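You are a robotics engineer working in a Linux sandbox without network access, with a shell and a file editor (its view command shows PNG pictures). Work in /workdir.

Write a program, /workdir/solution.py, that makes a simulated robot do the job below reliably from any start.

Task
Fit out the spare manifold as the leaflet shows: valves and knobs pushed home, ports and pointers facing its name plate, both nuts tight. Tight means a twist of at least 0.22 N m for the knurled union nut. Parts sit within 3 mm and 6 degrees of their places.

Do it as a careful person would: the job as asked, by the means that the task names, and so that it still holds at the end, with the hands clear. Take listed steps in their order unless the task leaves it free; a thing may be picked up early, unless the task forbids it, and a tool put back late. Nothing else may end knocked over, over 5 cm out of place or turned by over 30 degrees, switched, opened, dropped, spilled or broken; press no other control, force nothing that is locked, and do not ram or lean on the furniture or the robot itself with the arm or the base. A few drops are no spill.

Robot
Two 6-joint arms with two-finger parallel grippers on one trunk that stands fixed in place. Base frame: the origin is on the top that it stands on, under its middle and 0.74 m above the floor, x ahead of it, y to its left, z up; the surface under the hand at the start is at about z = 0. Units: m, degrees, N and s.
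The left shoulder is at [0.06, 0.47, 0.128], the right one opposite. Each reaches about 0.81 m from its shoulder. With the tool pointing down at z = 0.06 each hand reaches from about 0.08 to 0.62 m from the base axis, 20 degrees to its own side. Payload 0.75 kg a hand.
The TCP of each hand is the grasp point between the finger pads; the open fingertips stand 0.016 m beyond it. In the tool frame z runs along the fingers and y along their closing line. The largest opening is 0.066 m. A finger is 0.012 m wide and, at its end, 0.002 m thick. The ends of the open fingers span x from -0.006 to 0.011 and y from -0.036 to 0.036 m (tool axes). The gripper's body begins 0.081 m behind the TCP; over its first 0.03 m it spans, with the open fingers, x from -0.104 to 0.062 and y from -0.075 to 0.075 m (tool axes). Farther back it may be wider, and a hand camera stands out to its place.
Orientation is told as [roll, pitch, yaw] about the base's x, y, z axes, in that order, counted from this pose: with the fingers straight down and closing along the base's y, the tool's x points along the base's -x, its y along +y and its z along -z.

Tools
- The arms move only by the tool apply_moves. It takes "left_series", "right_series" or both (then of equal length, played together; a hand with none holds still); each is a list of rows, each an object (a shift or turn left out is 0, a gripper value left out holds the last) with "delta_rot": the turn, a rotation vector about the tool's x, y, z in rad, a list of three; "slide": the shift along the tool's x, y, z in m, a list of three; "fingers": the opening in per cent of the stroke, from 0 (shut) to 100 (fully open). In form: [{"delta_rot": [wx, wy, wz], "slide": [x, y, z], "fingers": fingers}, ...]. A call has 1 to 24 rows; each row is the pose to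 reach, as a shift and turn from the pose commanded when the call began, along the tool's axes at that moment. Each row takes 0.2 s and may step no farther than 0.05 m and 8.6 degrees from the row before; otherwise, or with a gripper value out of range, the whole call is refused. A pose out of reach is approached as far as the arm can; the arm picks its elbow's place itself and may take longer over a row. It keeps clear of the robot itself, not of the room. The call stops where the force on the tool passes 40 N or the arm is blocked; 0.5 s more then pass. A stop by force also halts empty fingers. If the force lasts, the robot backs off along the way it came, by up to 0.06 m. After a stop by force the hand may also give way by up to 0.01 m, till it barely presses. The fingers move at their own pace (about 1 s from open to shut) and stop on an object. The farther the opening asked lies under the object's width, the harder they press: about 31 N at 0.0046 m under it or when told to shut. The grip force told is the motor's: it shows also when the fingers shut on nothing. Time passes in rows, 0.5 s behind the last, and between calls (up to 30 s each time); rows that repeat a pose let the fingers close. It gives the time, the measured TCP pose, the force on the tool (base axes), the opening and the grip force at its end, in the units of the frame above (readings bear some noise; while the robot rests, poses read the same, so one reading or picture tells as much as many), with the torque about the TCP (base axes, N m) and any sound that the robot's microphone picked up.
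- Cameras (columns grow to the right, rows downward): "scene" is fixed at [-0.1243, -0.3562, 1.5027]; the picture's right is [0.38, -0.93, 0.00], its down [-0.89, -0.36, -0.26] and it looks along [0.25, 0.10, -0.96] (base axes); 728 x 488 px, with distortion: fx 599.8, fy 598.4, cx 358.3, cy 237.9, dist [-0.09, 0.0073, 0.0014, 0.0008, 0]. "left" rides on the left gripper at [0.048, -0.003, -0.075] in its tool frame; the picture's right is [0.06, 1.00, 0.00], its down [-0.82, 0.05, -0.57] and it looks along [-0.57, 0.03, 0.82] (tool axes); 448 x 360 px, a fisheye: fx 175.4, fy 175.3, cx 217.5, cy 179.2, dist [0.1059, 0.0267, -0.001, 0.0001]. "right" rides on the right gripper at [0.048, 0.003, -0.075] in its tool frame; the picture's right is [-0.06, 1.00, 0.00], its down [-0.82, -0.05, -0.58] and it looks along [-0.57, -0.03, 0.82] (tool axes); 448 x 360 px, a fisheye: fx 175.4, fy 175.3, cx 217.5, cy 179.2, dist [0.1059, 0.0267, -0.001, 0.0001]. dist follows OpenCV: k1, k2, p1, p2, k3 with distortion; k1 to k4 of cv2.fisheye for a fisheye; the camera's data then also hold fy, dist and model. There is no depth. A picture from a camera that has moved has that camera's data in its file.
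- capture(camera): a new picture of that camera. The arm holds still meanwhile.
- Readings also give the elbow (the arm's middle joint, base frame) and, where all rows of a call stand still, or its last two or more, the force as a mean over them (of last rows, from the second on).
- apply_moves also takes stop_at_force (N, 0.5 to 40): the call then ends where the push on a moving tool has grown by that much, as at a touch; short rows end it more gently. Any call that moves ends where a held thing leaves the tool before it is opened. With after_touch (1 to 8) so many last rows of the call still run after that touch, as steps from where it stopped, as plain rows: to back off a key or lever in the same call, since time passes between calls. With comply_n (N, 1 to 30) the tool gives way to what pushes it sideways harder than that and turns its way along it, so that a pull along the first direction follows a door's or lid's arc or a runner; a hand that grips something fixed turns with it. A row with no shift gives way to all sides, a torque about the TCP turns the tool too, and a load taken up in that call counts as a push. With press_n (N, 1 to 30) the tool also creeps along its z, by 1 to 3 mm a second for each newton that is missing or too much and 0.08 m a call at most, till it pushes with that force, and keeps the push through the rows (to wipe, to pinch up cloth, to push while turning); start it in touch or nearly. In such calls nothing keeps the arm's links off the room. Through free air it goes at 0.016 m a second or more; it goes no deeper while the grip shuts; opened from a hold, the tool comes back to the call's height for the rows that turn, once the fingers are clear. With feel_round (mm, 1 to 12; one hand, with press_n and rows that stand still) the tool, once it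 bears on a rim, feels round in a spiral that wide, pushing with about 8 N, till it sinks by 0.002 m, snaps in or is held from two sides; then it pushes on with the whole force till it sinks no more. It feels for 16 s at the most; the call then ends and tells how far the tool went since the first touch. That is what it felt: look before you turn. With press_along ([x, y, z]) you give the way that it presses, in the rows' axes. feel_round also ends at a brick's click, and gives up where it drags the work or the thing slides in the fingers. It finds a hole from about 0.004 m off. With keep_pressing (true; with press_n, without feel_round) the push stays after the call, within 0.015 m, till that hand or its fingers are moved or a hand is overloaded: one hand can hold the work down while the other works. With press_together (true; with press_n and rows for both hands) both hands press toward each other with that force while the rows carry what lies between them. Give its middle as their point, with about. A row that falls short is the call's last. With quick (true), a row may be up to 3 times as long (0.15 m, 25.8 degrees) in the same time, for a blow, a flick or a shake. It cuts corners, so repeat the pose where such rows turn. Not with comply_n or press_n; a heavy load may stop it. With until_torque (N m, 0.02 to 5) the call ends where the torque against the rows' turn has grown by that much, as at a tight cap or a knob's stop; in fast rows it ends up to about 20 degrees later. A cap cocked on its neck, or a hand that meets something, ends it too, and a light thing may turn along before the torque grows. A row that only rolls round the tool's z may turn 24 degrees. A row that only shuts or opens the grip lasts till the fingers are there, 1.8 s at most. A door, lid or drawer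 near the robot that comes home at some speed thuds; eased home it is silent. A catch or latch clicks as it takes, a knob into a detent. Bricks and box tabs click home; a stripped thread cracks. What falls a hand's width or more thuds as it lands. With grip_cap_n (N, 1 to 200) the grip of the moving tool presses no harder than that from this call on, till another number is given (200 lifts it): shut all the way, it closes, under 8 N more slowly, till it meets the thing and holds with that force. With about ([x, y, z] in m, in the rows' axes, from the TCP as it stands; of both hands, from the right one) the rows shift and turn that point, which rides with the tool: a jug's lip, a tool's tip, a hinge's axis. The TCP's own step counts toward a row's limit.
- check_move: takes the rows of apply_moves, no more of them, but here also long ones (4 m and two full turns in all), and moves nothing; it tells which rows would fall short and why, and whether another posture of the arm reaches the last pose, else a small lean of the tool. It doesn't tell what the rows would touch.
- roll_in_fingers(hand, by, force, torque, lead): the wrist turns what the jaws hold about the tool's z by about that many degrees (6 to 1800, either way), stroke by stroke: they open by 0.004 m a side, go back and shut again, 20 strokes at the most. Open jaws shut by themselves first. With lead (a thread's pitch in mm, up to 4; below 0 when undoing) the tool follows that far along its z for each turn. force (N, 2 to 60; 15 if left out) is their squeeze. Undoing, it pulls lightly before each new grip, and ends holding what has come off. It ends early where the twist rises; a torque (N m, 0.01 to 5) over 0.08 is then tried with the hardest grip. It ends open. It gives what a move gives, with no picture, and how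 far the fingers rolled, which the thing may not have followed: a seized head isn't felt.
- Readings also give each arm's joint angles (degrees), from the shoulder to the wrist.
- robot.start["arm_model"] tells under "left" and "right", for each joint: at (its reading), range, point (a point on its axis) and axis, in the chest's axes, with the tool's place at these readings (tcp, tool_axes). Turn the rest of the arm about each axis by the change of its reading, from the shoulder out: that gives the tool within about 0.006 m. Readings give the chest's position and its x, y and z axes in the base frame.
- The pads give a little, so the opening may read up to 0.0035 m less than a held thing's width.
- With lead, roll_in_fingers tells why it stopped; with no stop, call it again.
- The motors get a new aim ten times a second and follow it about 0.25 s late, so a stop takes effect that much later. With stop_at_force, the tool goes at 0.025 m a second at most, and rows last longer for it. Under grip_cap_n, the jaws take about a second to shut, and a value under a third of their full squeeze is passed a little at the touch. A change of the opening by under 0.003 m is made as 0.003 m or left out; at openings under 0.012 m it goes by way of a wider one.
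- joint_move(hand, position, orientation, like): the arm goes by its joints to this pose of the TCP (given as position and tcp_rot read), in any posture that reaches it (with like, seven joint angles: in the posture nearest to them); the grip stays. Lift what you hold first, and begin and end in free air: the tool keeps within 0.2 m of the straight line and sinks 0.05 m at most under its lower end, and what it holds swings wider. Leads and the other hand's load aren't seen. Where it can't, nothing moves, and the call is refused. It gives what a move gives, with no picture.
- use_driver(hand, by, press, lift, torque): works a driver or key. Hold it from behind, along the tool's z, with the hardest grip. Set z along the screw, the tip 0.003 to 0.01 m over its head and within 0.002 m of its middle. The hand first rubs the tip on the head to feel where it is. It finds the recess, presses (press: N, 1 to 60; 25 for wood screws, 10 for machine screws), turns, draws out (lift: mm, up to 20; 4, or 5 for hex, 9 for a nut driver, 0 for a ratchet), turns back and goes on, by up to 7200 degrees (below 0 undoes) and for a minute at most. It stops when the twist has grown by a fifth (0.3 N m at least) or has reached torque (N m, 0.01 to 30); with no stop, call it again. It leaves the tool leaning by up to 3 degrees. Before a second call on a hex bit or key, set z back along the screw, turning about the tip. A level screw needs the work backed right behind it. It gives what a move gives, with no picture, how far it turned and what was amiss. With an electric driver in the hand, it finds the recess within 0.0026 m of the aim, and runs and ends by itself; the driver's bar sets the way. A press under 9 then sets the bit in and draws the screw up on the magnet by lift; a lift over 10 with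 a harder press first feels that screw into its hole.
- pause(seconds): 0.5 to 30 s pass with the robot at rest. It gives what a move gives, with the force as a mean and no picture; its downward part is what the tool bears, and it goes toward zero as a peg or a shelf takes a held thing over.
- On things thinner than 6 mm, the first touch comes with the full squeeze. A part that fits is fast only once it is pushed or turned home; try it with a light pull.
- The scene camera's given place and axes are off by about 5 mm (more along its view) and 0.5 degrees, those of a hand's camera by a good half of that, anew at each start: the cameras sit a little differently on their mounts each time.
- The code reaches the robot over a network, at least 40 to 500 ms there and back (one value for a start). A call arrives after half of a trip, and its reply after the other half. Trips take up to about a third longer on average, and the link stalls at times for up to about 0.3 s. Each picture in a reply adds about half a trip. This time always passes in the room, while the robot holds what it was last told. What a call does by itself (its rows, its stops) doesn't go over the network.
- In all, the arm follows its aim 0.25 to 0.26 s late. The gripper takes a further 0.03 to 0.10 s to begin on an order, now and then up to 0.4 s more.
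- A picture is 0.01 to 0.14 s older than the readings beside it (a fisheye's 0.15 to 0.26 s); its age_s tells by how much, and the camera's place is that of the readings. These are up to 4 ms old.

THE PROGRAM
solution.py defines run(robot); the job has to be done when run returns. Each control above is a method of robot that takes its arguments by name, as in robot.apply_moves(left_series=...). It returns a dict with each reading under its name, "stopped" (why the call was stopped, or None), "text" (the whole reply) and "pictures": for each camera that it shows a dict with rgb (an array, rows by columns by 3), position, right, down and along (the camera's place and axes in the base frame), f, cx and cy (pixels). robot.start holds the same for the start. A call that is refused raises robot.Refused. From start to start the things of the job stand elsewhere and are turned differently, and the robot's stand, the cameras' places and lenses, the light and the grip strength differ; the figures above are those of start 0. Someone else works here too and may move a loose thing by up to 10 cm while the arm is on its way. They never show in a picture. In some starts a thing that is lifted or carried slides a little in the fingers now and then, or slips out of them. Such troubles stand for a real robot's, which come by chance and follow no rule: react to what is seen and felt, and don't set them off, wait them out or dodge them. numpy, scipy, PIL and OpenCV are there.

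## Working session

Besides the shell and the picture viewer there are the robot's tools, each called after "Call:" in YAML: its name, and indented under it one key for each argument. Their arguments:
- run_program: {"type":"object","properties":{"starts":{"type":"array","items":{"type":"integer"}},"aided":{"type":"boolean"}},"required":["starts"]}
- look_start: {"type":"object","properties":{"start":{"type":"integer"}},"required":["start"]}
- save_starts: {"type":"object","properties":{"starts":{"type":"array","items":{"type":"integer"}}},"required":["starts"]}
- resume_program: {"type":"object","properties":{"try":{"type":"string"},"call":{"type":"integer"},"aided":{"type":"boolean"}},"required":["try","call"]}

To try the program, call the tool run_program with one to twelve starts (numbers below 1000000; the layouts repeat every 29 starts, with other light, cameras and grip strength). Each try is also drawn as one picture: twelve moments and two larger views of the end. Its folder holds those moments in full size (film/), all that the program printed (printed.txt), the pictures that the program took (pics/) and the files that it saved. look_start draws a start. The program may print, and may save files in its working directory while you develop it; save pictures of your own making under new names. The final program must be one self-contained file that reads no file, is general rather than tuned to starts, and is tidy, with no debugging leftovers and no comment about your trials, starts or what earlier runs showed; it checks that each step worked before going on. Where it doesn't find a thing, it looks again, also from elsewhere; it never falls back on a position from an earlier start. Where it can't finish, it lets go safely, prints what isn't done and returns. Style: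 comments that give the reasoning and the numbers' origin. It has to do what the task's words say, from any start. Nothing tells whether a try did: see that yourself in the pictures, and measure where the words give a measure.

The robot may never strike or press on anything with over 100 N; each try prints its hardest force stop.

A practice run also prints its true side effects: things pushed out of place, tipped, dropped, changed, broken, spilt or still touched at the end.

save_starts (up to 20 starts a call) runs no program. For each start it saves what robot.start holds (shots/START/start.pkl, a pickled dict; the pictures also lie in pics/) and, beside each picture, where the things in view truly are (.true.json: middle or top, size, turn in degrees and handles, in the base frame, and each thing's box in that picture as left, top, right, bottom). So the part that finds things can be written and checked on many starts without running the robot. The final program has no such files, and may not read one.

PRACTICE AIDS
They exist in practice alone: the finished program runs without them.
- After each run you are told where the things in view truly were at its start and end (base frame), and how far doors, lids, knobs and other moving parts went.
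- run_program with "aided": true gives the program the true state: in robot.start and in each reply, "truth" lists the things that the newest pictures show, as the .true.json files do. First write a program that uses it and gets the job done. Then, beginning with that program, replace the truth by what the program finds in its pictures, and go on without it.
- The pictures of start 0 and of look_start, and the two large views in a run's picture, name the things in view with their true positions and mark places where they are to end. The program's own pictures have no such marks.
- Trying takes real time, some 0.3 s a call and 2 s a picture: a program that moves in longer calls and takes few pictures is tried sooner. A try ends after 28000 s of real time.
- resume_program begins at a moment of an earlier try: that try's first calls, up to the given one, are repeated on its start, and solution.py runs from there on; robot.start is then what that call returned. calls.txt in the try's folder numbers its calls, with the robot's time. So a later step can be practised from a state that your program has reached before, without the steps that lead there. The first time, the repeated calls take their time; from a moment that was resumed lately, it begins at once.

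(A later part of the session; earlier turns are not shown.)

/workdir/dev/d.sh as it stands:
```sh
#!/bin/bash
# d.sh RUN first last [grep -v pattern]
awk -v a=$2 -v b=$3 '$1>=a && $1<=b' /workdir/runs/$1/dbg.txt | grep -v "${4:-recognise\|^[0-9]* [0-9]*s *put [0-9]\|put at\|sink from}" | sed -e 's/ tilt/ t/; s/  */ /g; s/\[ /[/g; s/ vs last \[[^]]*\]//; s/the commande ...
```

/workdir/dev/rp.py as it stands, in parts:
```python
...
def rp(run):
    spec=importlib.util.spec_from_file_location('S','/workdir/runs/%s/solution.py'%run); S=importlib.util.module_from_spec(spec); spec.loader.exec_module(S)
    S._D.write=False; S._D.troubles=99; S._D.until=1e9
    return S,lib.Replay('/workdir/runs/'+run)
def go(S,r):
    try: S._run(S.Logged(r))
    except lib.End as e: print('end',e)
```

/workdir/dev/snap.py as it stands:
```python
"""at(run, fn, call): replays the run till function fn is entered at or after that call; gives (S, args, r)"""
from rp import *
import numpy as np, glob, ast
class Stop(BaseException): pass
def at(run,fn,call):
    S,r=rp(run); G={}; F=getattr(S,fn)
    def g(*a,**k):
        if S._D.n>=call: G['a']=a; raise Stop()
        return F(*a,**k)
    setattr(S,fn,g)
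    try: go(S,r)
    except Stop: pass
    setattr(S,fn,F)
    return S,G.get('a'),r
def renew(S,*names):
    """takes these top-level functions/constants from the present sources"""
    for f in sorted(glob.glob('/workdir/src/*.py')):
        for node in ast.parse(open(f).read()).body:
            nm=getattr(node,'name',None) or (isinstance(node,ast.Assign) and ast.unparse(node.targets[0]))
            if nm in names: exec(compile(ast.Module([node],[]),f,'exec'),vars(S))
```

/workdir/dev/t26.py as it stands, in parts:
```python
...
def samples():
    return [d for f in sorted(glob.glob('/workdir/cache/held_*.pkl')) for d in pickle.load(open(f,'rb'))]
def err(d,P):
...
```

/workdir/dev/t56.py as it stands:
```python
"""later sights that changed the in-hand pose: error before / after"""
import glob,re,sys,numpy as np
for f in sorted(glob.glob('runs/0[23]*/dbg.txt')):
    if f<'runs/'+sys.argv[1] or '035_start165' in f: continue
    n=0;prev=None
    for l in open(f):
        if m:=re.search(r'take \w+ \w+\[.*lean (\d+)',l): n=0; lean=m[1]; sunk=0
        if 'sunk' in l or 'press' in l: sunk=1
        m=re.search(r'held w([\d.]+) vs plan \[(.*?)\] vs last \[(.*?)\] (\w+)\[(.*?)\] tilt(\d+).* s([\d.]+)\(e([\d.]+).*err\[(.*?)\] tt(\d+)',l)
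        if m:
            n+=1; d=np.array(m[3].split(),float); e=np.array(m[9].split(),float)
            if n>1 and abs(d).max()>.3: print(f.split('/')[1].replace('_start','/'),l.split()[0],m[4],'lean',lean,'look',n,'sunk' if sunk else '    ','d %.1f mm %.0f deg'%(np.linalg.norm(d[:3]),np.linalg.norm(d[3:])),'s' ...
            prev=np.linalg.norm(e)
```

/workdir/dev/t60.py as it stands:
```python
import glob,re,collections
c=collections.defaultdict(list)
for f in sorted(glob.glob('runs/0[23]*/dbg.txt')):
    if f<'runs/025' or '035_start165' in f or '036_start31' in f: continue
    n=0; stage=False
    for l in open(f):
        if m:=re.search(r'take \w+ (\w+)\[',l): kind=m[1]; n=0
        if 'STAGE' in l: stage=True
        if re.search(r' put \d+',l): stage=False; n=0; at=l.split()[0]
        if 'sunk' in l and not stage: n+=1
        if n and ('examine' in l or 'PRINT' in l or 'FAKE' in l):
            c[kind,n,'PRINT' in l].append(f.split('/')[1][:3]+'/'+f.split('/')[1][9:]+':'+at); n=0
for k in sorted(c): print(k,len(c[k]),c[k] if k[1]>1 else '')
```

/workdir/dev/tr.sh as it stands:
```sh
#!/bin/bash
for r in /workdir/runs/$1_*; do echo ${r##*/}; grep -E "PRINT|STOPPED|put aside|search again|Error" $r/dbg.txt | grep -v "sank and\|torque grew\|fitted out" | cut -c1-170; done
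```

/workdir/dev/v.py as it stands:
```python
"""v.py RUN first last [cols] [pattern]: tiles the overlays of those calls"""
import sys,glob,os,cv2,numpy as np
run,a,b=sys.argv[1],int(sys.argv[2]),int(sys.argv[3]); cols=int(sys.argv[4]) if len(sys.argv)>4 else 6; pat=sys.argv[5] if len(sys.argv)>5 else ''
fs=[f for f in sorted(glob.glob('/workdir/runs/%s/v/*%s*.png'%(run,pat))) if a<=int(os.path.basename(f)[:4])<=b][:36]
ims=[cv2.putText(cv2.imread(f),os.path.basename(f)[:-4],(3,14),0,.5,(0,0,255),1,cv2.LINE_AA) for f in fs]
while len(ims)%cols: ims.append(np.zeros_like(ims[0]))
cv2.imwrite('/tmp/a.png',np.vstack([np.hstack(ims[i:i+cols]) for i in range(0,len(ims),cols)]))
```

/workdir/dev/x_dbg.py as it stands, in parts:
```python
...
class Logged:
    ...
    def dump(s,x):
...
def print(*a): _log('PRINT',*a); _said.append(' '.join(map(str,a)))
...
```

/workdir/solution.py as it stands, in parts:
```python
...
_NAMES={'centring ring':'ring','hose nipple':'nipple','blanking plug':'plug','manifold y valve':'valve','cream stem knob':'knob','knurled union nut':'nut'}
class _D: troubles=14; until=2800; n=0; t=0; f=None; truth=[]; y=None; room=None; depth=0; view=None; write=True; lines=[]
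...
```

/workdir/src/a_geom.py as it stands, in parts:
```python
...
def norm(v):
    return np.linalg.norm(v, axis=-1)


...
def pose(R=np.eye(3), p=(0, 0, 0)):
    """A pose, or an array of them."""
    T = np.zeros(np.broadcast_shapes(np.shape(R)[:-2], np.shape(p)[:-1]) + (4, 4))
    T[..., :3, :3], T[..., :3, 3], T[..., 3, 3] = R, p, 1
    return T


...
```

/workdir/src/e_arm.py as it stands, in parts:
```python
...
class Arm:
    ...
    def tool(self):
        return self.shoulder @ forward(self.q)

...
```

Call:
run_program:
  starts: [337,338,339,340,341,342,343]
  aided: true

```text
start 337: the program ran to its end; ended at 1318 s after 816 calls; force stops 0; side effects: none; picture: runs/039_start337/film.png
truly, at the start (base frame, m): centring ring middle [0.387, 0.035, 0.006], turned 176.0 degrees; hose nipple middle [0.348, 0.343, 0.023], turned 79.0 degrees; centring ring middle [0.091, 0.307, 0.006], turned -94.0 degrees; blanking plug middle [0.465, -0.015, 0.02], turned 29.0 degrees; manifold y valve middle [0.152, -0.326, 0.018], turned -137.0 degrees; cream stem knob middle [0.447, 0.07, 0.012], turned -96.0 degrees; manifold y valve middle [0.458, -0.443, 0.015], turned -113.0 degrees; cream stem knob middle [0.154, 0.017, 0.012], turned -18.0 degrees; manifold y valve middle [0.378, -0.05, 0.015], turned 144.0 degrees; cream stem knob middle [0.383, 0.094, 0.013], turned -87.0 degrees; manifold y valve middle [0.388, -0.175, 0.015], turned 15.0 degrees; cream stem knob middle [0.545, 0.167, 0.013], turned 3.0 degrees; knurled union nut middle [0.593, 0.27, 0.013], turned 120.0 degrees; knurled union nut middle [0.164, 0.126, 0.013], turned 164.0 degrees; valve board middle [0.283, -0.328, 0.011], turned -88.0 degrees; leaflet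 middle [0.603, -0.134, 0.133], turned -90.0 degrees
truly, at the end (base frame, m): hose nipple middle [0.281, 0.142, 0.114], turned -60.0 degrees; blanking plug middle [0.28, -0.182, 0.114], turned 27.0 degrees; manifold y valve middle [0.261, -0.116, 0.105], turned -90.0 degrees; cream stem knob middle [0.274, 0.076, 0.143], turned -90.0 degrees; manifold y valve middle [0.261, -0.052, 0.105], turned -93.0 degrees; cream stem knob middle [0.273, -0.053, 0.143], turned -89.0 degrees; manifold y valve middle [0.261, 0.012, 0.105], turned -90.0 degrees; cream stem knob middle [0.274, -0.116, 0.143], turned -91.0 degrees; manifold y valve middle [0.261, 0.076, 0.105], turned -89.0 degrees; cream stem knob middle [0.274, 0.012, 0.143], turned -90.0 degrees; knurled union nut middle [0.28, 0.142, 0.092], turned -60.0 degrees; knurled union nut middle [0.28, -0.182, 0.092], turned 137.0 degrees; black thumb nut middle [0.285, 0.506, 0.124], turned -90.0 degrees; red clamp bar middle [0.285, 0.55, 0.109], turned -90.0 degrees; black thumb nut middle [0.285, 0.594, 0.124], turned -90.0 degrees; clear trap hood middle [0.285, 0.55, 0.068], turned -90.0 degrees
0 troubles; The manifold is fitted out.; t 1318 cpu 86 s, 297 MB

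start 338: the program ran to its end; ended at 1413 s after 789 calls; force stops 0; side effects: none; picture: runs/039_start338/film.png
truly, at the start (base frame, m): centring ring middle [0.024, 0.121, 0.006], turned -171.0 degrees; hose nipple middle [0.366, -0.055, 0.02], turned -180.0 degrees; centring ring middle [0.27, 0.209, 0.012], turned -69.0 degrees; blanking plug middle [0.465, 0.044, 0.02], turned -172.0 degrees; manifold y valve middle [0.361, -0.579, 0.015], turned -114.0 degrees; cream stem knob middle [0.205, 0.198, 0.018], turned 166.0 degrees; manifold y valve middle [0.214, -0.333, 0.018], turned 174.0 degrees; cream stem knob middle [0.399, -0.14, 0.012], turned -95.0 degrees; manifold y valve middle [0.099, -0.253, 0.015], turned 45.0 degrees; cream stem knob middle [0.1, 0.018, 0.012], turned -110.0 degrees; manifold y valve middle [0.382, -0.413, 0.021], turned 95.0 degrees; cream stem knob middle [0.462, -0.092, 0.012], turned -174.0 degrees; knurled union nut middle [0.446, 0.337, 0.013], turned -98.0 degrees; knurled union nut middle [0.405, 0.023, 0.013], turned -31.0 degrees; fittings board middle [0.321, 0.173, 0.015], turned -89.0 degrees; new cartridge middle [0.275, 0.3, 0.028], turned -90.0 degrees
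truly, at the end (base frame, m): hose nipple middle [0.28, 0.042, 0.114], turned -166.0 degrees; blanking plug middle [0.28, -0.282, 0.114], turned -175.0 degrees; manifold y valve middle [0.261, -0.152, 0.105], turned -90.0 degrees; cream stem knob middle [0.274, -0.024, 0.143], turned -89.0 degrees; manifold y valve middle [0.261, -0.216, 0.105], turned -91.0 degrees; cream stem knob middle [0.274, -0.088, 0.143], turned -90.0 degrees; manifold y valve middle [0.261, -0.024, 0.105], turned -91.0 degrees; cream stem knob middle [0.274, -0.216, 0.143], turned -90.0 degrees; manifold y valve middle [0.261, -0.088, 0.105], turned -90.0 degrees; cream stem knob middle [0.274, -0.152, 0.143], turned -90.0 degrees; knurled union nut middle [0.28, 0.042, 0.092], turned 143.0 degrees; knurled union nut middle [0.28, -0.282, 0.092], turned -61.0 degrees; black thumb nut middle [0.285, 0.494, 0.124], turned -90.0 degrees; black thumb nut middle [0.285, 0.406, 0.124], turned -90.0 degrees; red clamp bar middle [0.285, 0.45, 0.109], turned -90.0 degrees; clear trap hood middle [0.285, 0.45, 0.068], turned -90.0 degrees
1 troubles; The manifold is fitted out.; t 1413 cpu 123 s, 312 MB

start 339: the program ran to its end; ended at 1349 s after 827 calls; force stops 0; side effects: none; picture: runs/039_start339/film.png
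truly, at the start (base frame, m): centring ring middle [0.073, 0.139, 0.006], turned 19.0 degrees; hose nipple middle [0.545, 0.102, 0.02], turned 89.0 degrees; centring ring middle [0.23, 0.197, 0.006], turned 134.0 degrees; blanking plug middle [0.196, -0.103, 0.02], turned -39.0 degrees; manifold y valve middle [0.213, -0.193, 0.018], turned 160.0 degrees; cream stem knob middle [0.433, -0.062, 0.012], turned 27.0 degrees; manifold y valve middle [0.04, -0.221, 0.015], turned 136.0 degrees; cream stem knob middle [0.383, 0.274, 0.012], turned 7.0 degrees; manifold y valve middle [0.343, -0.324, 0.017], turned 62.0 degrees; cream stem knob middle [0.352, -0.023, 0.012], turned 66.0 degrees; manifold y valve middle [0.434, -0.196, 0.015], turned -15.0 degrees; cream stem knob middle [0.442, 0.014, 0.013], turned 62.0 degrees; knurled union nut middle [0.086, -0.078, 0.013], turned 75.0 degrees; knurled union nut middle [0.115, 0.061, 0.013], turned -64.0 degrees; black thumb nut middle [0.285, 0.444, 0.124], turned -90.0 degrees; red clamp bar middle [0.285, 0.4, 0.109], turned -90.0 degrees
truly, at the end (base frame, m): hose nipple middle [0.28, -0.008, 0.114], turned 48.0 degrees; blanking plug middle [0.28, -0.332, 0.114], turned 6.0 degrees; manifold y valve middle [0.261, -0.266, 0.105], turned -90.0 degrees; cream stem knob middle [0.274, -0.138, 0.143], turned -90.0 degrees; manifold y valve middle [0.261, -0.202, 0.105], turned -90.0 degrees; cream stem knob middle [0.274, -0.074, 0.143], turned -89.0 degrees; manifold y valve middle [0.261, -0.074, 0.105], turned -89.0 degrees; cream stem knob middle [0.274, -0.202, 0.143], turned -92.0 degrees; manifold y valve middle [0.261, -0.138, 0.105], turned -90.0 degrees; cream stem knob middle [0.274, -0.266,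 0.143], turned -90.0 degrees; knurled union nut middle [0.28, -0.332, 0.092], turned 163.0 degrees; knurled union nut middle [0.28, -0.008, 0.092], turned 114.0 degrees; black thumb nut middle [0.285, 0.444, 0.124], turned -90.0 degrees; red clamp bar middle [0.285, 0.4, 0.109], turned -90.0 degrees; black thumb nut middle [0.285, 0.356, 0.124], turned -90.0 degrees; clear trap hood middle [0.285, 0.4, 0.068], turned -90.0 degrees
2 troubles; The manifold is fitted out.; t 1349 cpu 104 s, 292 MB

start 340: the program ran to its end; ended at 1500 s after 858 calls; force stops 0; side effects: none; picture: runs/039_start340/film.png
truly, at the start (base frame, m): centring ring middle [0.165, 0.363, 0.006], turned 3.0 degrees; hose nipple middle [0.049, 0.144, 0.02], turned 42.0 degrees; centring ring middle [0.557, 0.245, 0.006], turned 128.0 degrees; blanking plug middle [0.357, 0.178, 0.02], turned 74.0 degrees; manifold y valve middle [0.41, -0.356, 0.021], turned -105.0 degrees; cream stem knob middle [0.412, 0.173, 0.012], turned 177.0 degrees; manifold y valve middle [0.201, -0.078, 0.016], turned -174.0 degrees; cream stem knob middle [0.368, -0.015, 0.012], turned -126.0 degrees; manifold y valve middle [0.163, -0.288, 0.015], turned 85.0 degrees; cream stem knob middle [0.446, 0.059, 0.012], turned -92.0 degrees; manifold y valve middle [0.378, -0.137, 0.015], turned -152.0 degrees; cream stem knob middle [0.135, 0.186, 0.012], turned -1.0 degrees; knurled union nut middle [0.363, 0.103, 0.013], turned -91.0 degrees; knurled union nut middle [0.147, 0.045, 0.013], turned -88.0 degrees; black thumb nut middle [0.285, 0.506, 0.124], turned -90.0 degrees; new cartridge middle [0.275, 0.4, 0.028], turned -90.0 degrees
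truly, at the end (base frame, m): hose nipple middle [0.28, 0.142, 0.114], turned -94.0 degrees; blanking plug middle [0.28, -0.182, 0.114], turned 163.0 degrees; manifold y valve middle [0.261, -0.052, 0.105], turned -90.0 degrees; cream stem knob middle [0.274, 0.012, 0.143], turned -89.0 degrees; manifold y valve middle [0.261, -0.116, 0.105], turned -91.0 degrees; cream stem knob middle [0.274, -0.116, 0.143], turned -90.0 degrees; manifold y valve middle [0.261, 0.012, 0.105], turned -90.0 degrees; cream stem knob middle [0.274, -0.052, 0.143], turned -90.0 degrees; manifold y valve middle [0.261, 0.076, 0.105], turned -89.0 degrees; cream stem knob middle [0.273, 0.076, 0.143], turned -90.0 degrees; knurled union nut middle [0.28, 0.142, 0.092], turned 105.0 degrees; knurled union nut middle [0.28, -0.182, 0.092], turned 155.0 degrees; black thumb nut middle [0.285, 0.506, 0.124], turned -90.0 degrees; red clamp bar middle [0.285, 0.55, 0.109], turned -90.0 degrees; black thumb nut middle [0.285, 0.594, 0.124], turned -90.0 degrees; clear trap hood middle [0.285, 0.55, 0.068], turned -90.0 degrees
2 troubles; The manifold is fitted out.; t 1500 cpu 90 s, 283 MB

start 341: the program ran to its end; ended at 1629 s after 884 calls; force stops 0; side effects: none; picture: runs/039_start341/film.png
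truly, at the start (base frame, m): centring ring middle [0.076, 0.243, 0.006], turned 81.0 degrees; hose nipple middle [0.378, 0.064, 0.02], turned 16.0 degrees; centring ring middle [0.333, -0.004, 0.007], turned -84.0 degrees; blanking plug middle [0.187, -0.06, 0.02], turned 86.0 degrees; manifold y valve middle [0.319, -0.2, 0.045], turned -159.0 degrees; cream stem knob middle [0.154, 0.131, 0.012], turned -147.0 degrees; manifold y valve middle [0.334, -0.568, 0.015], turned -12.0 degrees; cream stem knob middle [0.289, 0.104, 0.012], turned 1.0 degrees; manifold y valve middle [0.396, -0.363, 0.021], turned 167.0 degrees; cream stem knob middle [0.349, 0.328, 0.012], turned 62.0 degrees; manifold y valve middle [0.192, -0.193, 0.015], turned -98.0 degrees; cream stem knob middle [0.36, -0.079, 0.012], turned 151.0 degrees; knurled union nut middle [0.149, 0.055, 0.013], turned 31.0 degrees; knurled union nut middle [0.469, -0.022, 0.013], turned -31.0 degrees; fittings board middle [0.335, 0.17, 0.015], turned -90.0 degrees; new cartridge middle [0.275, 0.3, 0.028], turned -90.0 degrees
truly, at the end (base frame, m): hose nipple middle [0.28, 0.042, 0.114], turned 176.0 degrees; blanking plug middle [0.28, -0.282, 0.114], turned -35.0 degrees; manifold y valve middle [0.261, -0.024, 0.105], turned -91.0 degrees; cream stem knob middle [0.274, -0.216, 0.143], turned -90.0 degrees; manifold y valve middle [0.261, -0.151, 0.105], turned -92.0 degrees; cream stem knob middle [0.274, -0.152, 0.143], turned -88.0 degrees; manifold y valve middle [0.261, -0.216, 0.105], turned -90.0 degrees; cream stem knob middle [0.274, -0.024, 0.143], turned -89.0 degrees; manifold y valve middle [0.261, -0.088, 0.105], turned -90.0 degrees; cream stem knob middle [0.273, -0.088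, 0.143], turned -90.0 degrees; knurled union nut middle [0.28, 0.042, 0.092], turned -21.0 degrees; knurled union nut middle [0.28, -0.282, 0.092], turned -44.0 degrees; black thumb nut middle [0.285, 0.494, 0.124], turned -90.0 degrees; black thumb nut middle [0.285, 0.406, 0.124], turned -90.0 degrees; red clamp bar middle [0.285, 0.45, 0.109], turned -90.0 degrees; clear trap hood middle [0.285, 0.45, 0.068], turned -90.0 degrees
1 troubles; The manifold is fitted out.; t 1629 cpu 116 s, 289 MB

start 342: the program ran to its end; ended at 1476 s after 864 calls; force stops 0; side effects: none; picture: runs/039_start342/film.png
truly, at the start (base frame, m): centring ring middle [0.091, 0.165, 0.006], turned -157.0 degrees; hose nipple middle [0.609, 0.183, 0.02], turned -131.0 degrees; centring ring middle [0.123, 0.068, 0.006], turned 53.0 degrees; blanking plug middle [0.478, 0.082, 0.02], turned -28.0 degrees; manifold y valve middle [0.412, -0.253, 0.015], turned -92.0 degrees; cream stem knob middle [0.202, 0.153, 0.02], turned -146.0 degrees; manifold y valve middle [0.255, -0.492, 0.02], turned -13.0 degrees; cream stem knob middle [0.505, 0.226, 0.012], turned -156.0 degrees; manifold y valve middle [0.425, -0.13, 0.015], turned -27.0 degrees; cream stem knob middle [0.415, -0.022, 0.012], turned -177.0 degrees; manifold y valve middle [0.31, -0.354, 0.02], turned 148.0 degrees; cream stem knob middle [0.367, 0.093, 0.012], turned -36.0 degrees; knurled union nut middle [0.147, 0.347, 0.013], turned -174.0 degrees; knurled union nut middle [0.416, 0.051, 0.013], turned 9.0 degrees; fittings board middle [0.333, 0.226, 0.015], turned -90.0 degrees; new cartridge middle [0.275, 0.35, 0.028], turned -90.0 degrees
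truly, at the end (base frame, m): hose nipple middle [0.28, 0.092, 0.114], turned -10.0 degrees; blanking plug middle [0.279, -0.232, 0.114], turned -134.0 degrees; manifold y valve middle [0.261, -0.038, 0.105], turned -90.0 degrees; cream stem knob middle [0.274, -0.102, 0.143], turned -90.0 degrees; manifold y valve middle [0.261, -0.166, 0.105], turned -91.0 degrees; cream stem knob middle [0.274, 0.027, 0.143], turned -90.0 degrees; manifold y valve middle [0.261, 0.026, 0.105], turned -90.0 degrees; cream stem knob middle [0.274, -0.039, 0.143], turned -90.0 degrees; manifold y valve middle [0.261, -0.102, 0.105], turned -91.0 degrees; cream stem knob middle [0.274, -0.166, 0.143], turned -92.0 degrees; knurled union nut middle [0.28, 0.092, 0.092], turned 20.0 degrees; knurled union nut middle [0.28, -0.232, 0.092], turned -18.0 degrees; black thumb nut middle [0.285, 0.456, 0.124], turned -90.0 degrees; black thumb nut middle [0.285, 0.544, 0.124], turned -90.0 degrees; red clamp bar middle [0.285, 0.5, 0.109], turned -90.0 degrees; clear trap hood middle [0.285, 0.5, 0.068], turned -90.0 degrees
1 troubles; The manifold is fitted out.; t 1476 cpu 111 s, 306 MB

start 343: the program ran to its end; ended at 1686 s after 947 calls; force stops 0; side effects: none; picture: runs/039_start343/film.png
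truly, at the start (base frame, m): centring ring middle [0.422, 0.161, 0.006], turned 158.0 degrees; hose nipple middle [0.199, 0.114, 0.02], turned -75.0 degrees; centring ring middle [0.146, 0.227, 0.006], turned 42.0 degrees; blanking plug middle [0.551, 0.262, 0.02], turned 178.0 degrees; manifold y valve middle [0.397, -0.237, 0.019], turned 92.0 degrees; cream stem knob middle [0.361, 0.009, 0.012], turned -15.0 degrees; manifold y valve middle [0.455, -0.333, 0.018], turned -14.0 degrees; cream stem knob middle [0.364, 0.104, 0.012], turned 147.0 degrees; manifold y valve middle [0.355, -0.46, 0.015], turned 90.0 degrees; cream stem knob middle [0.484, 0.323, 0.012], turned 69.0 degrees; manifold y valve middle [0.4, -0.075, 0.015], turned -178.0 degrees; cream stem knob middle [0.439, 0.017, 0.012], turned -92.0 degrees; knurled union nut middle [0.082, 0.17, 0.013], turned -109.0 degrees; knurled union nut middle [0.231, 0.189, 0.016], turned 172.0 degrees; fittings board middle [0.335, 0.27, 0.015], turned -90.0 degrees; new cartridge middle [0.275, 0.4, 0.028], turned -90.0 degrees
truly, at the end (base frame, m): hose nipple middle [0.28, 0.143, 0.114], turned -154.0 degrees; blanking plug middle [0.28, -0.182, 0.114], turned 57.0 degrees; manifold y valve middle [0.261, 0.075, 0.105], turned -88.0 degrees; cream stem knob middle [0.274, -0.115, 0.143], turned -89.0 degrees; manifold y valve middle [0.261, -0.115, 0.105], turned -93.0 degrees; cream stem knob middle [0.274, 0.013, 0.143], turned -90.0 degrees; manifold y valve middle [0.261, -0.052, 0.105], turned -91.0 degrees; cream stem knob middle [0.274, 0.076, 0.143], turned -89.0 degrees; manifold y valve middle [0.261, 0.012, 0.105], turned -90.0 degrees; cream stem knob middle [0.274, -0.053, 0.143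], turned -89.0 degrees; knurled union nut middle [0.28, -0.182, 0.092], turned -16.0 degrees; knurled union nut middle [0.28, 0.142, 0.092], turned 143.0 degrees; black thumb nut middle [0.285, 0.506, 0.124], turned -90.0 degrees; red clamp bar middle [0.285, 0.55, 0.109], turned -90.0 degrees; black thumb nut middle [0.285, 0.594, 0.124], turned -90.0 degrees; clear trap hood middle [0.285, 0.55, 0.068], turned -90.0 degrees
0 troubles; The manifold is fitted out.; t 1686 cpu 90 s, 289 MB
```

```bash
cd /workdir; cp old/final_v1.py solution.py; dev/tr.sh 039; python dev/t60.py | grep 039 | sed "s/'0[23][0-8][^']*',* *//g"; python dev/t56.py 039 | cut -c1-110 | awk '$0!~/ d [01]\.[0-9] mm [0-3] deg/'; grep -h "examine" runs/039*/dbg.txt | wc -l; grep -h tighten runs/039*/dbg.txt | awk '{print $4}' | tr '\n' ' '
```

```text
039_start337
039_start338
99 224s PRINT right centring ring: a ring was not where it had been seen
039_start339
146 256s PRINT hose nipple: a nipple was not where it had been seen
160 281s PRINT hose nipple: the fingers met something
039_start340
67 133s PRINT left centring ring: a ring was not where it had been seen
431 795s PRINT valve 2: the valve sits in the fingers so that it cannot be set down there
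431 795s == put aside
039_start341
133 272s PRINT hose nipple: a nipple was not where it had been seen
039_start342
346 680s PRINT valve 1: a valve was not where it had been seen
039_start343
('knob', 4, False) 2 ['039/342:571']
('nipple', 2, False) 2 ['039/341:142', '039/343:124']
('valve', 2, False) 8 ['029/117:564', '029/123:381', '039/343:369']
('valve', 2, True) 1 ['039/340:406']
039/338 548 knob lean 90 look 2      d 2.8 mm 1 deg s 1.81 tilt 1 true 1 err 1.5 (was 3.1)
039/339 201 plug lean 0 look 2      d 2.3 mm 4 deg s 0.96 tilt 4 true 2 err 2.8 (was 0.4)
039/339 205 plug lean 0 look 3      d 1.7 mm 4 deg s 1.03 tilt 4 true 3 err 0.9 (was 2.8)
039/339 332 nut lean 15 look 2      d 3.3 mm 1 deg s 1.32 tilt 1 true 1 err 1.9 (was 1.5)
039/340 135 nipple lean 0 look 2      d 2.1 mm 2 deg s 0.89 tilt 2 true 2 err 2.2 (was 2.5)
039/340 272 nut lean 0 look 2      d 2.3 mm 0 deg s 1.15 tilt 1 true 0 err 2.0 (was 2.6)
039/340 410 valve lean 90 look 2      d 2.6 mm 2 deg s 1.28 tilt 2 true 0 err 1.2 (was 1.1)
039/340 435 valve lean 90 look 8 sunk d 0.5 mm 4 deg s 1.48 tilt 90 true 89 err 0.7 (was 0.5)
039/341 75 knob lean 90 look 2      d 2.8 mm 1 deg s 1.69 tilt 90 true 90 err 2.4 (was 2.1)
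039/341 156 nipple lean 0 look 5 sunk d 5.4 mm 10 deg s 0.91 tilt 10 true 9 err 0.7 (was 5.6)
039/341 570 knob lean 90 look 2      d 2.6 mm 2 deg s 1.96 tilt 1 true 1 err 0.9 (was 2.0)
039/342 78 ring lean 0 look 3      d 2.1 mm 6 deg s 0.97 tilt 6 true 1 err 0.5 (was 1.3)
039/342 575 knob lean 75 look 2      d 2.0 mm 0 deg s 1.50 tilt 0 true 0 err 1.7 (was 2.0)
039/343 127 nipple lean 0 look 2      d 4.1 mm 20 deg s 0.81 tilt 20 true 1 err 3.4 (was 1.2)
039/343 138 nipple lean 0 look 4 sunk d 2.5 mm 7 deg s 0.92 tilt 6 true 6 err 0.9 (was 3.4)
039/343 372 valve lean 60 look 2      d 4.5 mm 1 deg s 1.04 tilt 1 true 2 err 4.1 (was 0.9)
039/343 432 valve lean 90 look 2      d 3.0 mm 3 deg s 1.12 tilt 4 true 1 err 1.4 (was 0.5)
317
0.50 0.47 0.51 0.51 0.58 0.60 0.48 0.55 0.46 0.54 0.57 0.47 0.45 0.46 
```

```bash
cd /workdir; F='anchor\|closed in\|HEARD\|recognise\|sink from\|last look'; W=170 dev/d.sh 039_start343 115 150 "$F" | head -12; echo; W=170 dev/d.sh 039_start341 133 170 "$F" | head -14; echo; W=170 dev/d.sh 039_start340 398 436 "$F" | head -20; echo; W=170 dev/d.sh 039_start342 565 610 "$F" | head -18; echo; W=170 dev/d.sh 039_start339 146 175 'anchor\|HEARD' | head -14
```

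```text
115 take left nipple[-81.4 133.4 20.2] t1 hd0 s1.24(e0.58) err[-0.4 -0.6 0.2] tt0 ty-75 band [0. 0. 25.] lean 0 cost 0.0 toolz [0. -0. -1.]
124 held w12.5 vs plan [1.1 -0.5 -1.2 -0. -0.1 -0. ] nipple[-82.4 135.4 67.1] t1 hd-0 s0.65(e0.40) err[0.6 0.4 -0.9] tt0 ty-75 
124 put 24
127 held w12.5 vs plan [-2.9 0.3 -2.3 0.6 20.3 0.1] nipple[0.9 164.3 133.8] t20 hd44 s0.81(e0.46) err[0.9 3.3 -0.2] tt1 ty-30 
131 held w12.5 vs plan [-2.9 0.3 -2.3 0.6 20.3 0.1] nipple[0.8 160.7 133.9] t0 hd45 s0.55(e0.32) err[0.8 2.7 1.9] tt19 ty-30 
134 sunk [2.7 0.5 4.7] F [2.7 -3. 15.1] w12.5
138 held w12.5 vs plan [-0.6 -0.1 -3.2 0. 13.7 0.1] nipple[-1.3 164.4 133.6] t6 hd-75 s0.92(e0.61) err[-0.3 -0.6 0.6] tt6 ty-152 
141 held w12.5 vs plan [-0.6 -0.1 -3.2 0. 13.7 0.1] nipple[0.4 162.4 132.3] t0 hd-75 s0.79(e0.50) err[0.4 -0.6 0.3] tt0 ty-153 
143 sunk [0.5 0.1 0.1] F [0.7 -0.7 7.6] w12.5
149 examine hose nipple z94.1 xy [0.5 0.7] nipple[0.5 162.8 114.1] t0 hd-180 s1.17(e0.56) err[0.5 -0.2 0.1] tt0 ty-153 2
149 == bring blanking plug

133 search done; missing [] cpu 51
133 PRINT hose nipple: a nipple was not where it had been seen
133 == bring hose nipple
135 take left nipple[81.1 123.8 20.3] t1 hd-0 s1.27(e0.59) err[0.1 -0.2 0.3] tt0 ty15 band [0. 0. 25.] lean 0 cost 0.0 toolz [0. 0. -1.]
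142 held w12.6 vs plan [-0.1 0.2 -0.8 -0.1 -0.1 -0. ] nipple[81. 123.6 69. ] t1 hd-0 s0.36(e0.20) err[-0. -0.4 6. ] tt0 ty16 
142 put 24
145 held w12.6 vs plan [-0.1 0.2 -0.8 -0.1 -0.1 -0. ] nipple[0.4 161.7 130.2] t0 hd-105 s0.27(e0.16) err[-0.6 0.7 5.2] tt1 ty-89 
147 held w12.3 vs plan [-0.1 0.2 -0.8 -0.1 -0.1 -0. ] nipple[0.2 162. 131.8] t0 hd-105 s0.32(e0.19) err[-0.8 1. 5.8] tt1 ty-80 
150 sunk [2.2 -1.7 6.1] F [5.8 -10.1 18.8] w12.3
154 held w12.3 vs plan [-0.1 0.2 -0.8 -0.1 -0.1 -0. ] nipple[0.1 160.5 131.5] t0 hd150 s0.34(e0.21) err[-0.9 0.5 5.5] tt9 ty177 
156 held w12.3 vs plan [0.2 -0. 4.6 0.2 -10. -0. ] nipple[1.2 162.4 125.5] t10 hd150 s0.91(e0.54) err[0.2 0.4 0.5] tt9 ty177 
158 sunk [0.5 -0.2 1.7] F [3. -7.7 4. ] w12.3
163 examine hose nipple z94.3 xy [-0.4 -0.5] nipple[-0.4 161.7 114.3] t0 hd180 s1.37(e0.65) err[-0.4 -0.3 0.3] tt0 ty178 2
163 == bring blanking plug

406 held w24.5 vs plan [-1.1 0. -0.8 0.2 -0.8 -0.3] valve[-79.7 -59. 65.2] t85 hd155 s1.32(e0.71) err[0.3 1. 0.2] tt85 ty-175 
406 put 17
410 held w27.6 vs plan [-0.5 0. -3.4 0.2 1.1 -0.1] valve[-10.7 46.6 134.8] t2 hd120 s1.28(e0.73) axerr[-0.8 -0.9 -0.2] tt0 dh3 
414 held w28.9 vs plan [-0.5 0. -3.4 0.2 1.1 -0.1] valve[-9. 48. 130.5] t0 hd120 s1.30(e0.73) axerr[-0.1 -0.5 -0.5] tt1 dh3 
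417 sunk [-0.5 0.3 13.1] F [-3.4 -13.1 12.7] w28.9
420 held w28.9 vs plan [-0.7 0. -3.1 0.2 1.9 -0.1] valve[-8.5 48. 139.4] t1 hd120 s1.30(e0.74) axerr[-0.6 -0.6 -0.6] tt1 dh3 
424 held w28.9 vs plan [-0.7 0. -3.1 0.2 1.9 -0.1] valve[-9. 47.8 131.5] t0 hd120 s1.28(e0.73) axerr[-0.2 -0.7 -0.5] tt1 dh3 
428 sunk [0. -0.3 12.3] F [-4.2 -14.7 11.5] w28.9
431 held w28.7 vs plan [-0.8 -0. -3.1 0.2 3.8 0.1] valve[-8.9 47.3 138.3] t2 hd120 s1.26(e0.73) axerr[0.2 -0.1 0.3] tt1 dh4 
431 PRINT valve 2: the valve sits in the fingers so that it cannot be set down there
431 == put aside
432 held w28.7 vs plan [-0.8 -0. -3.1 0.2 3.8 0.1] valve[-8.9 47.3 138.5] t2 hd120 s1.24(e0.71) axerr[0.2 -0.1 -0.5] tt1 dh4 
432 STAGE
435 held w28.7 vs plan [-0.6 -0.1 -2.8 4. 3.6 -0.1] valve[99.6 -75.6 27.9] t90 hd158 s1.48(e0.81) err[0.6 0.4 -0.1] tt89 ty176 

571 held w27.2 vs plan [-1. -0.2 -0.2 0. -0.6 -0.1] knob[226.7 297. 58.3] t89 hd-157 s1.52(e0.53) err[1.7 1. 0.3] tt90 ty-156 
571 put 24
575 held w27.2 vs plan [0.1 -0. -1.8 -0. -0.3 0.2] knob[1.5 91.4 174.4] t0 hd-75 s1.50(e0.55) axerr[1.1 1.3 0.4] tt0 dh4 
579 held w27.2 vs plan [0.1 -0. -1.8 -0. -0.3 0.2] knob[-0.6 90.3 167.1] t0 hd-75 s1.32(e0.49) axerr[1. 1.2 0.1] tt0 dh4 
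583 sunk [-0.3 -0.5 11.4] F [5.3 0.8 15.3] w27.2
586 held w27.2 vs plan [0.1 -0. -1.8 -0. -0.3 0.2] knob[-0.1 90.5 174.6] t0 hd-75 s1.46(e0.54) axerr[0.6 0.5 0.6] tt0 dh4 
590 held w27.2 vs plan [0.1 -0. -1.8 -0. -0.3 0.2] knob[0.2 90.6 167.6] t0 hd-75 s1.36(e0.50) axerr[0.8 0.5 0.6] tt0 dh4 
594 sunk [-0.2 -0.3 10.8] F [8.2 -3.1 15.5] w27.2
597 held w27.2 vs plan [0.1 -0. -1.8 -0. -0.3 0.2] knob[-0.4 91.1 173.8] t0 hd-75 s1.40(e0.52) axerr[1.3 1.1 -0.2] tt0 dh4 
600 held w27.2 vs plan [0.1 -0. -1.8 -0. -0.3 0.2] knob[0.3 90.7 167.5] t0 hd-75 s1.42(e0.52) axerr[1. 0.7 0.5] tt0 dh4 
604 sunk [-0.3 0.4 11. ] F [3.9 2.5 13.9] w27.2
607 held w27.2 vs plan [0.1 -0. -1.8 -0. -0.3 0.2] knob[-1.7 89.9 175.3] t0 hd-76 s1.40(e0.52) axerr[1. 0.8 0.3] tt0 dh3 

146 recognise nipple[267.4 275.2 19.4] t10 hd-2 s0.22(e0.10) err[-32.6 -45.8 -0.6] tt0 ty105
146 recognise nipple[300.1 320.8 18.8] t1 hd-0 s1.07(e0.50) err[0.1 -0.2 -1.2] tt0 ty105
146 search done; missing [] cpu 45
146 PRINT hose nipple: a nipple was not where it had been seen
146 == bring hose nipple
150 recognise nipple[299.9 320.7 19.6] t1 hd-6 s1.01(e0.49) err[-0.1 -0.3 -0.4] tt0 ty105
150 take left nipple[299.6 320.8 20.2] t1 hd-6 s1.07(e0.50) err[-0.4 -0.2 0.2] tt0 ty105 band [0. 0. 25.] lean 15 cost 0.1 toolz [0.2 -0. -1. ]
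154 last look nipple[299.4 320.8 20.1] t1 hd-6 s1.46(e0.74) err[-0.6 -0.2 0.1] tt0 ty105
160 PRINT hose nipple: the fingers met something
160 == bring hose nipple
162 recognise nipple[299.6 320.4 19.5] t2 hd-6 s1.31(e0.62) err[-0.4 -0.6 -0.5] tt0 ty105
164 recognise nipple[299.9 320.7 20.4] t1 hd-6 s1.18(e0.56) err[-0.1 -0.3 0.4] tt0 ty105
164 take left nipple[300. 320.8 20.3] t1 hd-6 s1.07(e0.50) err[-0. -0.2 0.3] tt0 ty105 band [0. 0. 25.] lean 15 cost 0.1 toolz [0.3 -0. -1. ]
167 last look nipple[299.5 321.1 19.8] t0 hd-6 s0.94(e0.46) err[-0.5 0.1 -0.2] tt0 ty105
```

```bash
cd /workdir; python dev/v.py 039_start343 124 142 5 held; cp /tmp/a.png /tmp/a1.png; python dev/v.py 039_start341 142 160 5 held; python - <<'E'
import cv2,numpy as np
a=cv2.imread('/tmp/a1.png');b=cv2.imread('/tmp/a.png'); w=min(a.shape[1],b.shape[1]); cv2.imwrite('/tmp/a.png',np.vstack([a[:240,:w],b[:240,:w]]))
E
```

```text
(no output)
```

View /tmp/a.png

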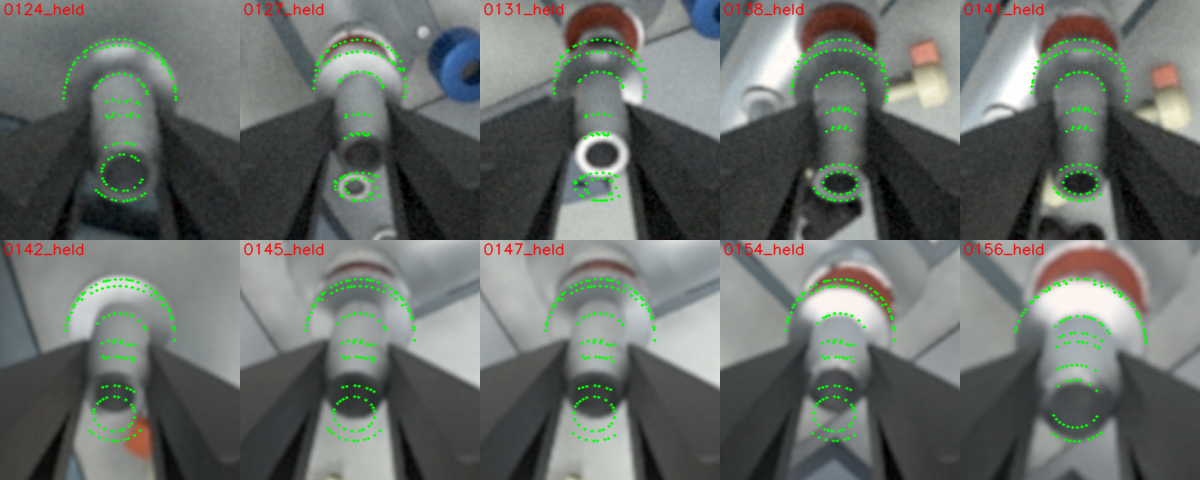

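```bash
cd /workdir; cat dev/rp.py; cat dev/lib.py; sed -n '/^class Thing/,/^def /p;/^class Squashed/,/^class /p' src/b_shape.py; ls runs/039_start337 | head -20; for r in 025_start41 026_start50 028_start113 030_start127 035_start160 039_start337; do sed -n '/^class Shape/,/^class Thing/p' runs/$r/solution.py | md5sum; done
```

```text
"""rp(run): the run's own solution as a module, with a Replay robot"""
import sys,importlib.util; sys.path.insert(0,'/workdir/dev')
import lib
def rp(run):
    spec=importlib.util.spec_from_file_location('S','/workdir/runs/%s/solution.py'%run); S=importlib.util.module_from_spec(spec); spec.loader.exec_module(S)
    S._D.write=False; S._D.troubles=99; S._D.until=1e9
    return S,lib.Replay('/workdir/runs/'+run)
def go(S,r):
    try: S._run(S.Logged(r))
    except lib.End as e: print('end',e)
import sys,pickle,glob,json,time,os
sys.path.insert(0,'/workdir/dev')
for _f in sorted(glob.glob('/workdir/src/*.py')): exec(compile(open(_f).read(),_f,'exec'))
np.set_printoptions(precision=2,suppress=True,linewidth=200)
SU=spread_of(1,1)
def load_log(path):
    out=[]
    with open(path+'/log.pkl','rb') as f:
        while True:
            try: out.append(pickle.load(f))
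            except EOFError: return out
def overlay(view,items,s=3,box=None,gamma=0.7,flip=False):
    im=(255*(view.rgb[...,::-1]/255.)**gamma).astype(np.uint8); im=cv2.resize(im,None,fx=s,fy=s,interpolation=cv2.INTER_CUBIC)
    for uv,col in items:
        for u in uv: cv2.circle(im,(int(round(((u[0]+.5)*s-.5)*16)),int(round(((u[1]+.5)*s-.5)*16))),12,col,-1,cv2.LINE_AA,4)
    if box is not None: im=im[int(max(0,box[1])*s):int(box[3]*s),int(max(0,box[0])*s):int(box[2]*s)]
    return im[::-1,::-1].copy() if flip else im
def tile(ims,cols,size,path='/tmp/a.png',names=None):
    out=[]
    for i,im in enumerate(ims):
        o=np.zeros((size[1],size[0],3),np.uint8)
        if im.size:
            f=min(size[0]/im.shape[1],size[1]/im.shape[0]); im=cv2.resize(im,None,fx=f,fy=f,interpolation=cv2.INTER_AREA if f<1 else cv2.INTER_CUBIC)[:size[1],:size[0]]; o[:im.shape[0],:im.shape[1]]=im
        if names: cv2.putText(o,str(names[i]),(3,14),0,.45,(0,0,255),1,cv2.LINE_AA)
        out.append(o)
    while len(out)%cols: out.append(np.zeros_like(out[0]))
    cv2.imwrite(path,np.vstack([np.hstack(out[i:i+cols]) for i in range(0,len(out),cols)]))
class End(BaseException): pass
class Replay:
    """Plays a log back, whatever the program asks: moves return the readings before the next capture."""
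    class Refused(Exception): pass
    def __init__(s,path): s.L=load_log(path); s.start=s.L[0][2]; s.i=1
    def __getattr__(s,n):
        def f(**k):
            if s.i>=len(s.L): raise End()
            m,kk,r=s.L[s.i][:3]
            if m!=n: raise End('diverged at %d: %s vs %s'%(s.i,n,m))
            s.i+=1; return r
        return f
class Kin:
    """A robot without physics or pictures, for trying the motion planning."""
    class Refused(Exception): pass
    def __init__(s,start):
        s.start=start; s.state=dict(start); s.t=0; s.calls=0; s.aim={}
    def _set(s,h,T):
        s.aim[h]=T; R=T[:3,:3]@about(1,np.pi); s.state=dict(s.state)
        s.state[h+'_position']=T[:3,3]; s.state[h+'_tcp_rot']=np.array([np.arctan2(R[2,1],R[2,2]),-np.arcsin(R[2,0]),np.arctan2(R[1,0],R[0,0])])/DEG
        s.state['stopped']=None; s.state['text']=''; s.state['t']=s.t; return s.state
    def joint_move(s,hand,position,orientation,like=None): s.t+=3; a,b,c=np.array(orientation)*DEG; return s._set(hand,pose(about(2,c)@about(1,b)@about(0,a)@about(1,np.pi),position))
    def pause(s,seconds): s.t+=seconds; return s.state
    def capture(s,camera): return {'pictures':{camera:s.start['pictures'][camera]}}
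    def apply_moves(s,left_series=None,right_series=None,**o):
        h='left' if left_series else 'right'; rows=left_series or right_series; s.t+=.2*len(rows)+.7; s.calls+=1; last=np.eye(4)
        for r in rows:
            T=nudged(np.eye(4),np.r_[r['slide'],r['delta_rot']]); d=step_between(last,T); last=T
            assert norm(d[:3])<=.05 and (norm(d[3:])<=8.6*DEG or norm(d[3:5])<1e-4 and abs(d[5])<24*DEG),d
            if 'fingers' in r: s.state[h+'_width']=r['fingers']*FULL_OPENING/100
        return s._set(h,s.aim[h]@last)
NAMES={'centring ring':'ring','hose nipple':'nipple','blanking plug':'plug','manifold y valve':'valve','cream stem knob':'knob','knurled union nut':'nut'}
def truth_of(L,first=False):
    """all things that the log's replies named: {(name,centre): entry}"""
    out={}
    for n,k,r in (l[:3] for l in L):
        T=r.get('truth') or []
        for t in (T if isinstance(T,list) else T.get('things',[])): out[(t['name'],tuple(t['centre']))]=t
    return list(out.values())
def man_y(L):
    for t in truth_of(L):
        if t['name']=='new cartridge': return t['centre'][1]-.42
        if t['name']=='red clamp bar': return t['centre'][1]-.57
def survey_of(path):
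    r=Replay(path); room=Room(r); views=survey(room); return room,views,r.L
def layout_path(k): return glob.glob('/workdir/runs/01[567]_start%d'%k)[0]
def cached(k):
    """room (with scenery), views, truth (bench frame) of the aided survey of layout k"""
    f='/workdir/cache/%d.pkl'%k
    if not os.path.exists(f):
        room,V,L=survey_of(layout_path(k)); find_scenery(room,V); sc=room.fixed[4:]; assert len(sc)==6; tr=truth_of(L); y=man_y(L)
        for t in tr: t['at']=np.array(t['centre'])-(.28,y,0)
        arms=[(a.base,a.errors,a.sightings,a.mount,0) for a in room.arms]
        vs=[({'rgb':v.rgb,'f':v.focal[0],'fy':v.focal[1],'cx':v.centre[0],'cy':v.centre[1],'dist':v.dist,'model':'fisheye' if v.fisheye else 'x','right':v.pose[:3,0],'down':v.pose[:3,1],'along':v.pose[:3,2],'position':v.pose[:3,3]},v.clear,[(a.shape.cones,a.shape.marks,a.pose) for a in v.arms]) for v in V]
        os.makedirs('/workdir/cache',exist_ok=True); pickle.dump((L[0][2],arms,vs,[(s.pose,s.share) for s in sc],tr),open(f,'wb'))
    start,arms,vs,sc,tr=pickle.load(open(f,'rb')); room=Room(Kin(start)); V=[]
    for a,s in zip(room.arms,arms): a.base,a.errors,a.sightings,a.mount,_=s; a.jump_to(PARKED)
    for p,c,A in vs:
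        v=View(p); v.clear=c; V.append(v)
        for cones,marks,T in A: s=Shape(40); s.cones=cones; s.marks=marks; v.arms.append(Thing('arm',s,T))
    room.fixed=[MANIFOLD,Thing('mast', Shape(20).lathe([(50, 0), (50, 45), (36, 70), (36, 900)]), room.arms[0].base)]+[a.foot() for a in room.arms]
    for (t,_),(T,sh) in zip(make_scenery(),sc): t=t.at(T); t.share=sh; room.fixed.append(t)
    return room,V,tr
def plan_view(room,extra=(),s=1000):
    im=np.full((int(.9*s),int(1.5*s),3),255,np.uint8)
    px=lambda P:np.c_[(.75-P[:,1])*s,(.5-P[:,0])*s].astype(int)
    for t in room.things()+list(extra):
        col={'valve':(0,0,0),'nut':(255,0,0),'knob':(0,160,200),'ring':(0,0,255),'plug':(0,0,160),'nipple':(0,160,0)}.get(t.kind,(150,150,150))
        for u in px(apply(t.pose,t.shape.marks[:,:3])): cv2.circle(im,tuple(map(int,u)),1,col,-1)
    for a in room.arms: cv2.circle(im,tuple(map(int,px(a.shoulder[None,:3,3])[0])),int(.6*s),(200,200,255),1)
    return im
class Squashed(Shape):
    """A shape as it looks when pressed to that share of its width, along a direction through a point."""

    def __init__(self, shape, point, direction, share):
        vars(self).update(vars(shape))
        A = np.eye(3) - (1 - share) * np.outer(direction, direction)
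        self.press = pose(A, point - A @ point)
        self.undo = np.linalg.inv(self.press)

    def edges(self, eye):
        points, tangents, outward, paint = super().edges(apply(self.undo, eye))
        return apply(self.press, points), tangents @ self.press[:3, :3], outward, paint

    def depths(self, eye, directions, grow=0.0):
        return super().depths(apply(self.undo, eye), directions @ self.undo[:3, :3], grow)


class Thing:
class Thing:
    """A shape at a pose."""

    def __init__(self, kind, shape, T):
        self.kind, self.shape, self.pose = kind, shape, T
        self.failed = []                       # the tool's turns in the grasps that went wrong where it lies
        self.troubles, self.looked_after = 0, False

    @property
    def middle(self):
        return apply(self.pose, self.shape.bounds[0])

    @property
    def radius(self):
        return norm(self.shape.bounds[1])

    @property
    def skin(self):
        return apply(self.pose, self.shape.skin[:, :3])

    def at(self, T):
        return Thing(self.kind, self.shape, T)


def first_hits(things, eye, rays, grow=0.0):
calls.txt
dbg.txt
film
film.png
log.pkl
pics
printed.txt
solution.py
v
d8e8ca6568f2324c730bdfa6f0315c61  -
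d8e8ca6568f2324c730bdfa6f0315c61  -
d8e8ca6568f2324c730bdfa6f0315c61  -
d8e8ca6568f2324c730bdfa6f0315c61  -
d8e8ca6568f2324c730bdfa6f0315c61  -
d8e8ca6568f2324c730bdfa6f0315c61  -
```

```bash
cd /workdir/dev; export OMP_NUM_THREADS=1; cat > harvest2.py <<'E'
"""stores every in-hand look of a run: cache/held/RUN.pkl"""
from snap import *
import pickle,cv2,os,sys
def one(run):
    S,r=rp(run); out=[]; G=dict(carry=0,sunk=0); ML=S._ML
    T=S.take
    def take(*a): G['carry']+=1; G['sunk']=0; return T(*a)
    S.take=take; K=S.sink
    def sink(*a): G['sunk']+=1; return K(*a)
    S.sink=sink
    def ml(room,arm):
        before=arm.load.pose.copy(); L=room.look; got=[]
        room.look=lambda a:got.append(L(a)) or got[-1]
        try: res=ML(room,arm)
        finally: room.look=L
        v=got[0]; p=arm.load.at(arm.tool@arm.load.pose); c=[t for t in S._D.truth if S._NAMES.get(t['name'])==p.kind]
        t=dict(min(c,key=lambda t:S.norm(np.array(t['centre'])-(.28,S._D.y,0)-p.middle))) if c and S._D.y is not None else None
        if t: t['at']=np.array(t['centre'])-(.28,S._D.y,0)
        sh=lambda t:(t.kind,t.pose,None if t.kind in S.SHAPES or t.kind=='manifold' else (t.shape.cones,t.shape.marks,getattr(t.shape,'boxes',None)))
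        out.append(dict(G,n=S._D.n,kind=p.kind,rgb=cv2.imencode('.png',v.rgb)[1],clear=cv2.imencode('.png',v.clear)[1],lens=(v.focal,v.centre,v.dist),cam=v.pose.copy(),tool=arm.tool,width=arm.width,
                        grasp={k:np.array(arm.grasp[k]) for k in('pose','band','width')},before=before,after=arm.load.pose.copy(),things=[(t.kind,t.pose.copy()) for t in room.parts],truth=t))
        return res
    S._ML=ml
    try: go(S,r)
    except Exception as e: print(run,'error',repr(e))
    pickle.dump(out,open('/workdir/cache/held/%s.pkl'%run,'wb')); print(run,len(out),flush=True)
os.makedirs('/workdir/cache/held',exist_ok=True)
if not os.path.exists('/workdir/cache/held/%s.pkl'%sys.argv[1]): one(sys.argv[1])
E
ls -d ../runs/0{26,27,28,29,30,34,35,36,38,39}_* 2>/dev/null | while read d; do [ -f $d/log.pkl ] && basename $d; done | sort -r > /tmp/runs.txt; wc -l /tmp/runs.txt; (cat /tmp/runs.txt | xargs -P2 -n1 python harvest2.py > /tmp/harvest.log 2>&1 &) ; sleep 240; cat /tmp/harvest.log; python - <<'E'
import pickle,glob
f=sorted(glob.glob('/workdir/cache/held/*.pkl'))[0]; H=pickle.load(open(f,'rb')); print(f,len(H)); 
for k in ('nipple','valve'): print([h['truth'] for h in H if h['kind']==k][0])
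E
```

```text
59 /tmp/runs.txt
039_start343 48
039_start342 52
039_start340 50
039_start341 48
/workdir/cache/held/039_start340.pkl 50
{'name': 'hose nipple', 'centre': [0.05, 0.145, 0.07], 'size': [0.027, 0.027, 0.04], 'yaw': 43.0, 'tilt': 0, 'foot_top_z': [0.05, 0.09], 'at': array([-0.23 ,  0.165,  0.07 ])}
{'name': 'manifold y valve', 'centre': [0.377, -0.136, 0.065], 'size': [0.03, 0.068, 0.078], 'yaw': -115.0, 'tilt': 90, 'foot_top_z': [0.049, 0.08], 'at': array([ 0.097, -0.116,  0.065])}
```

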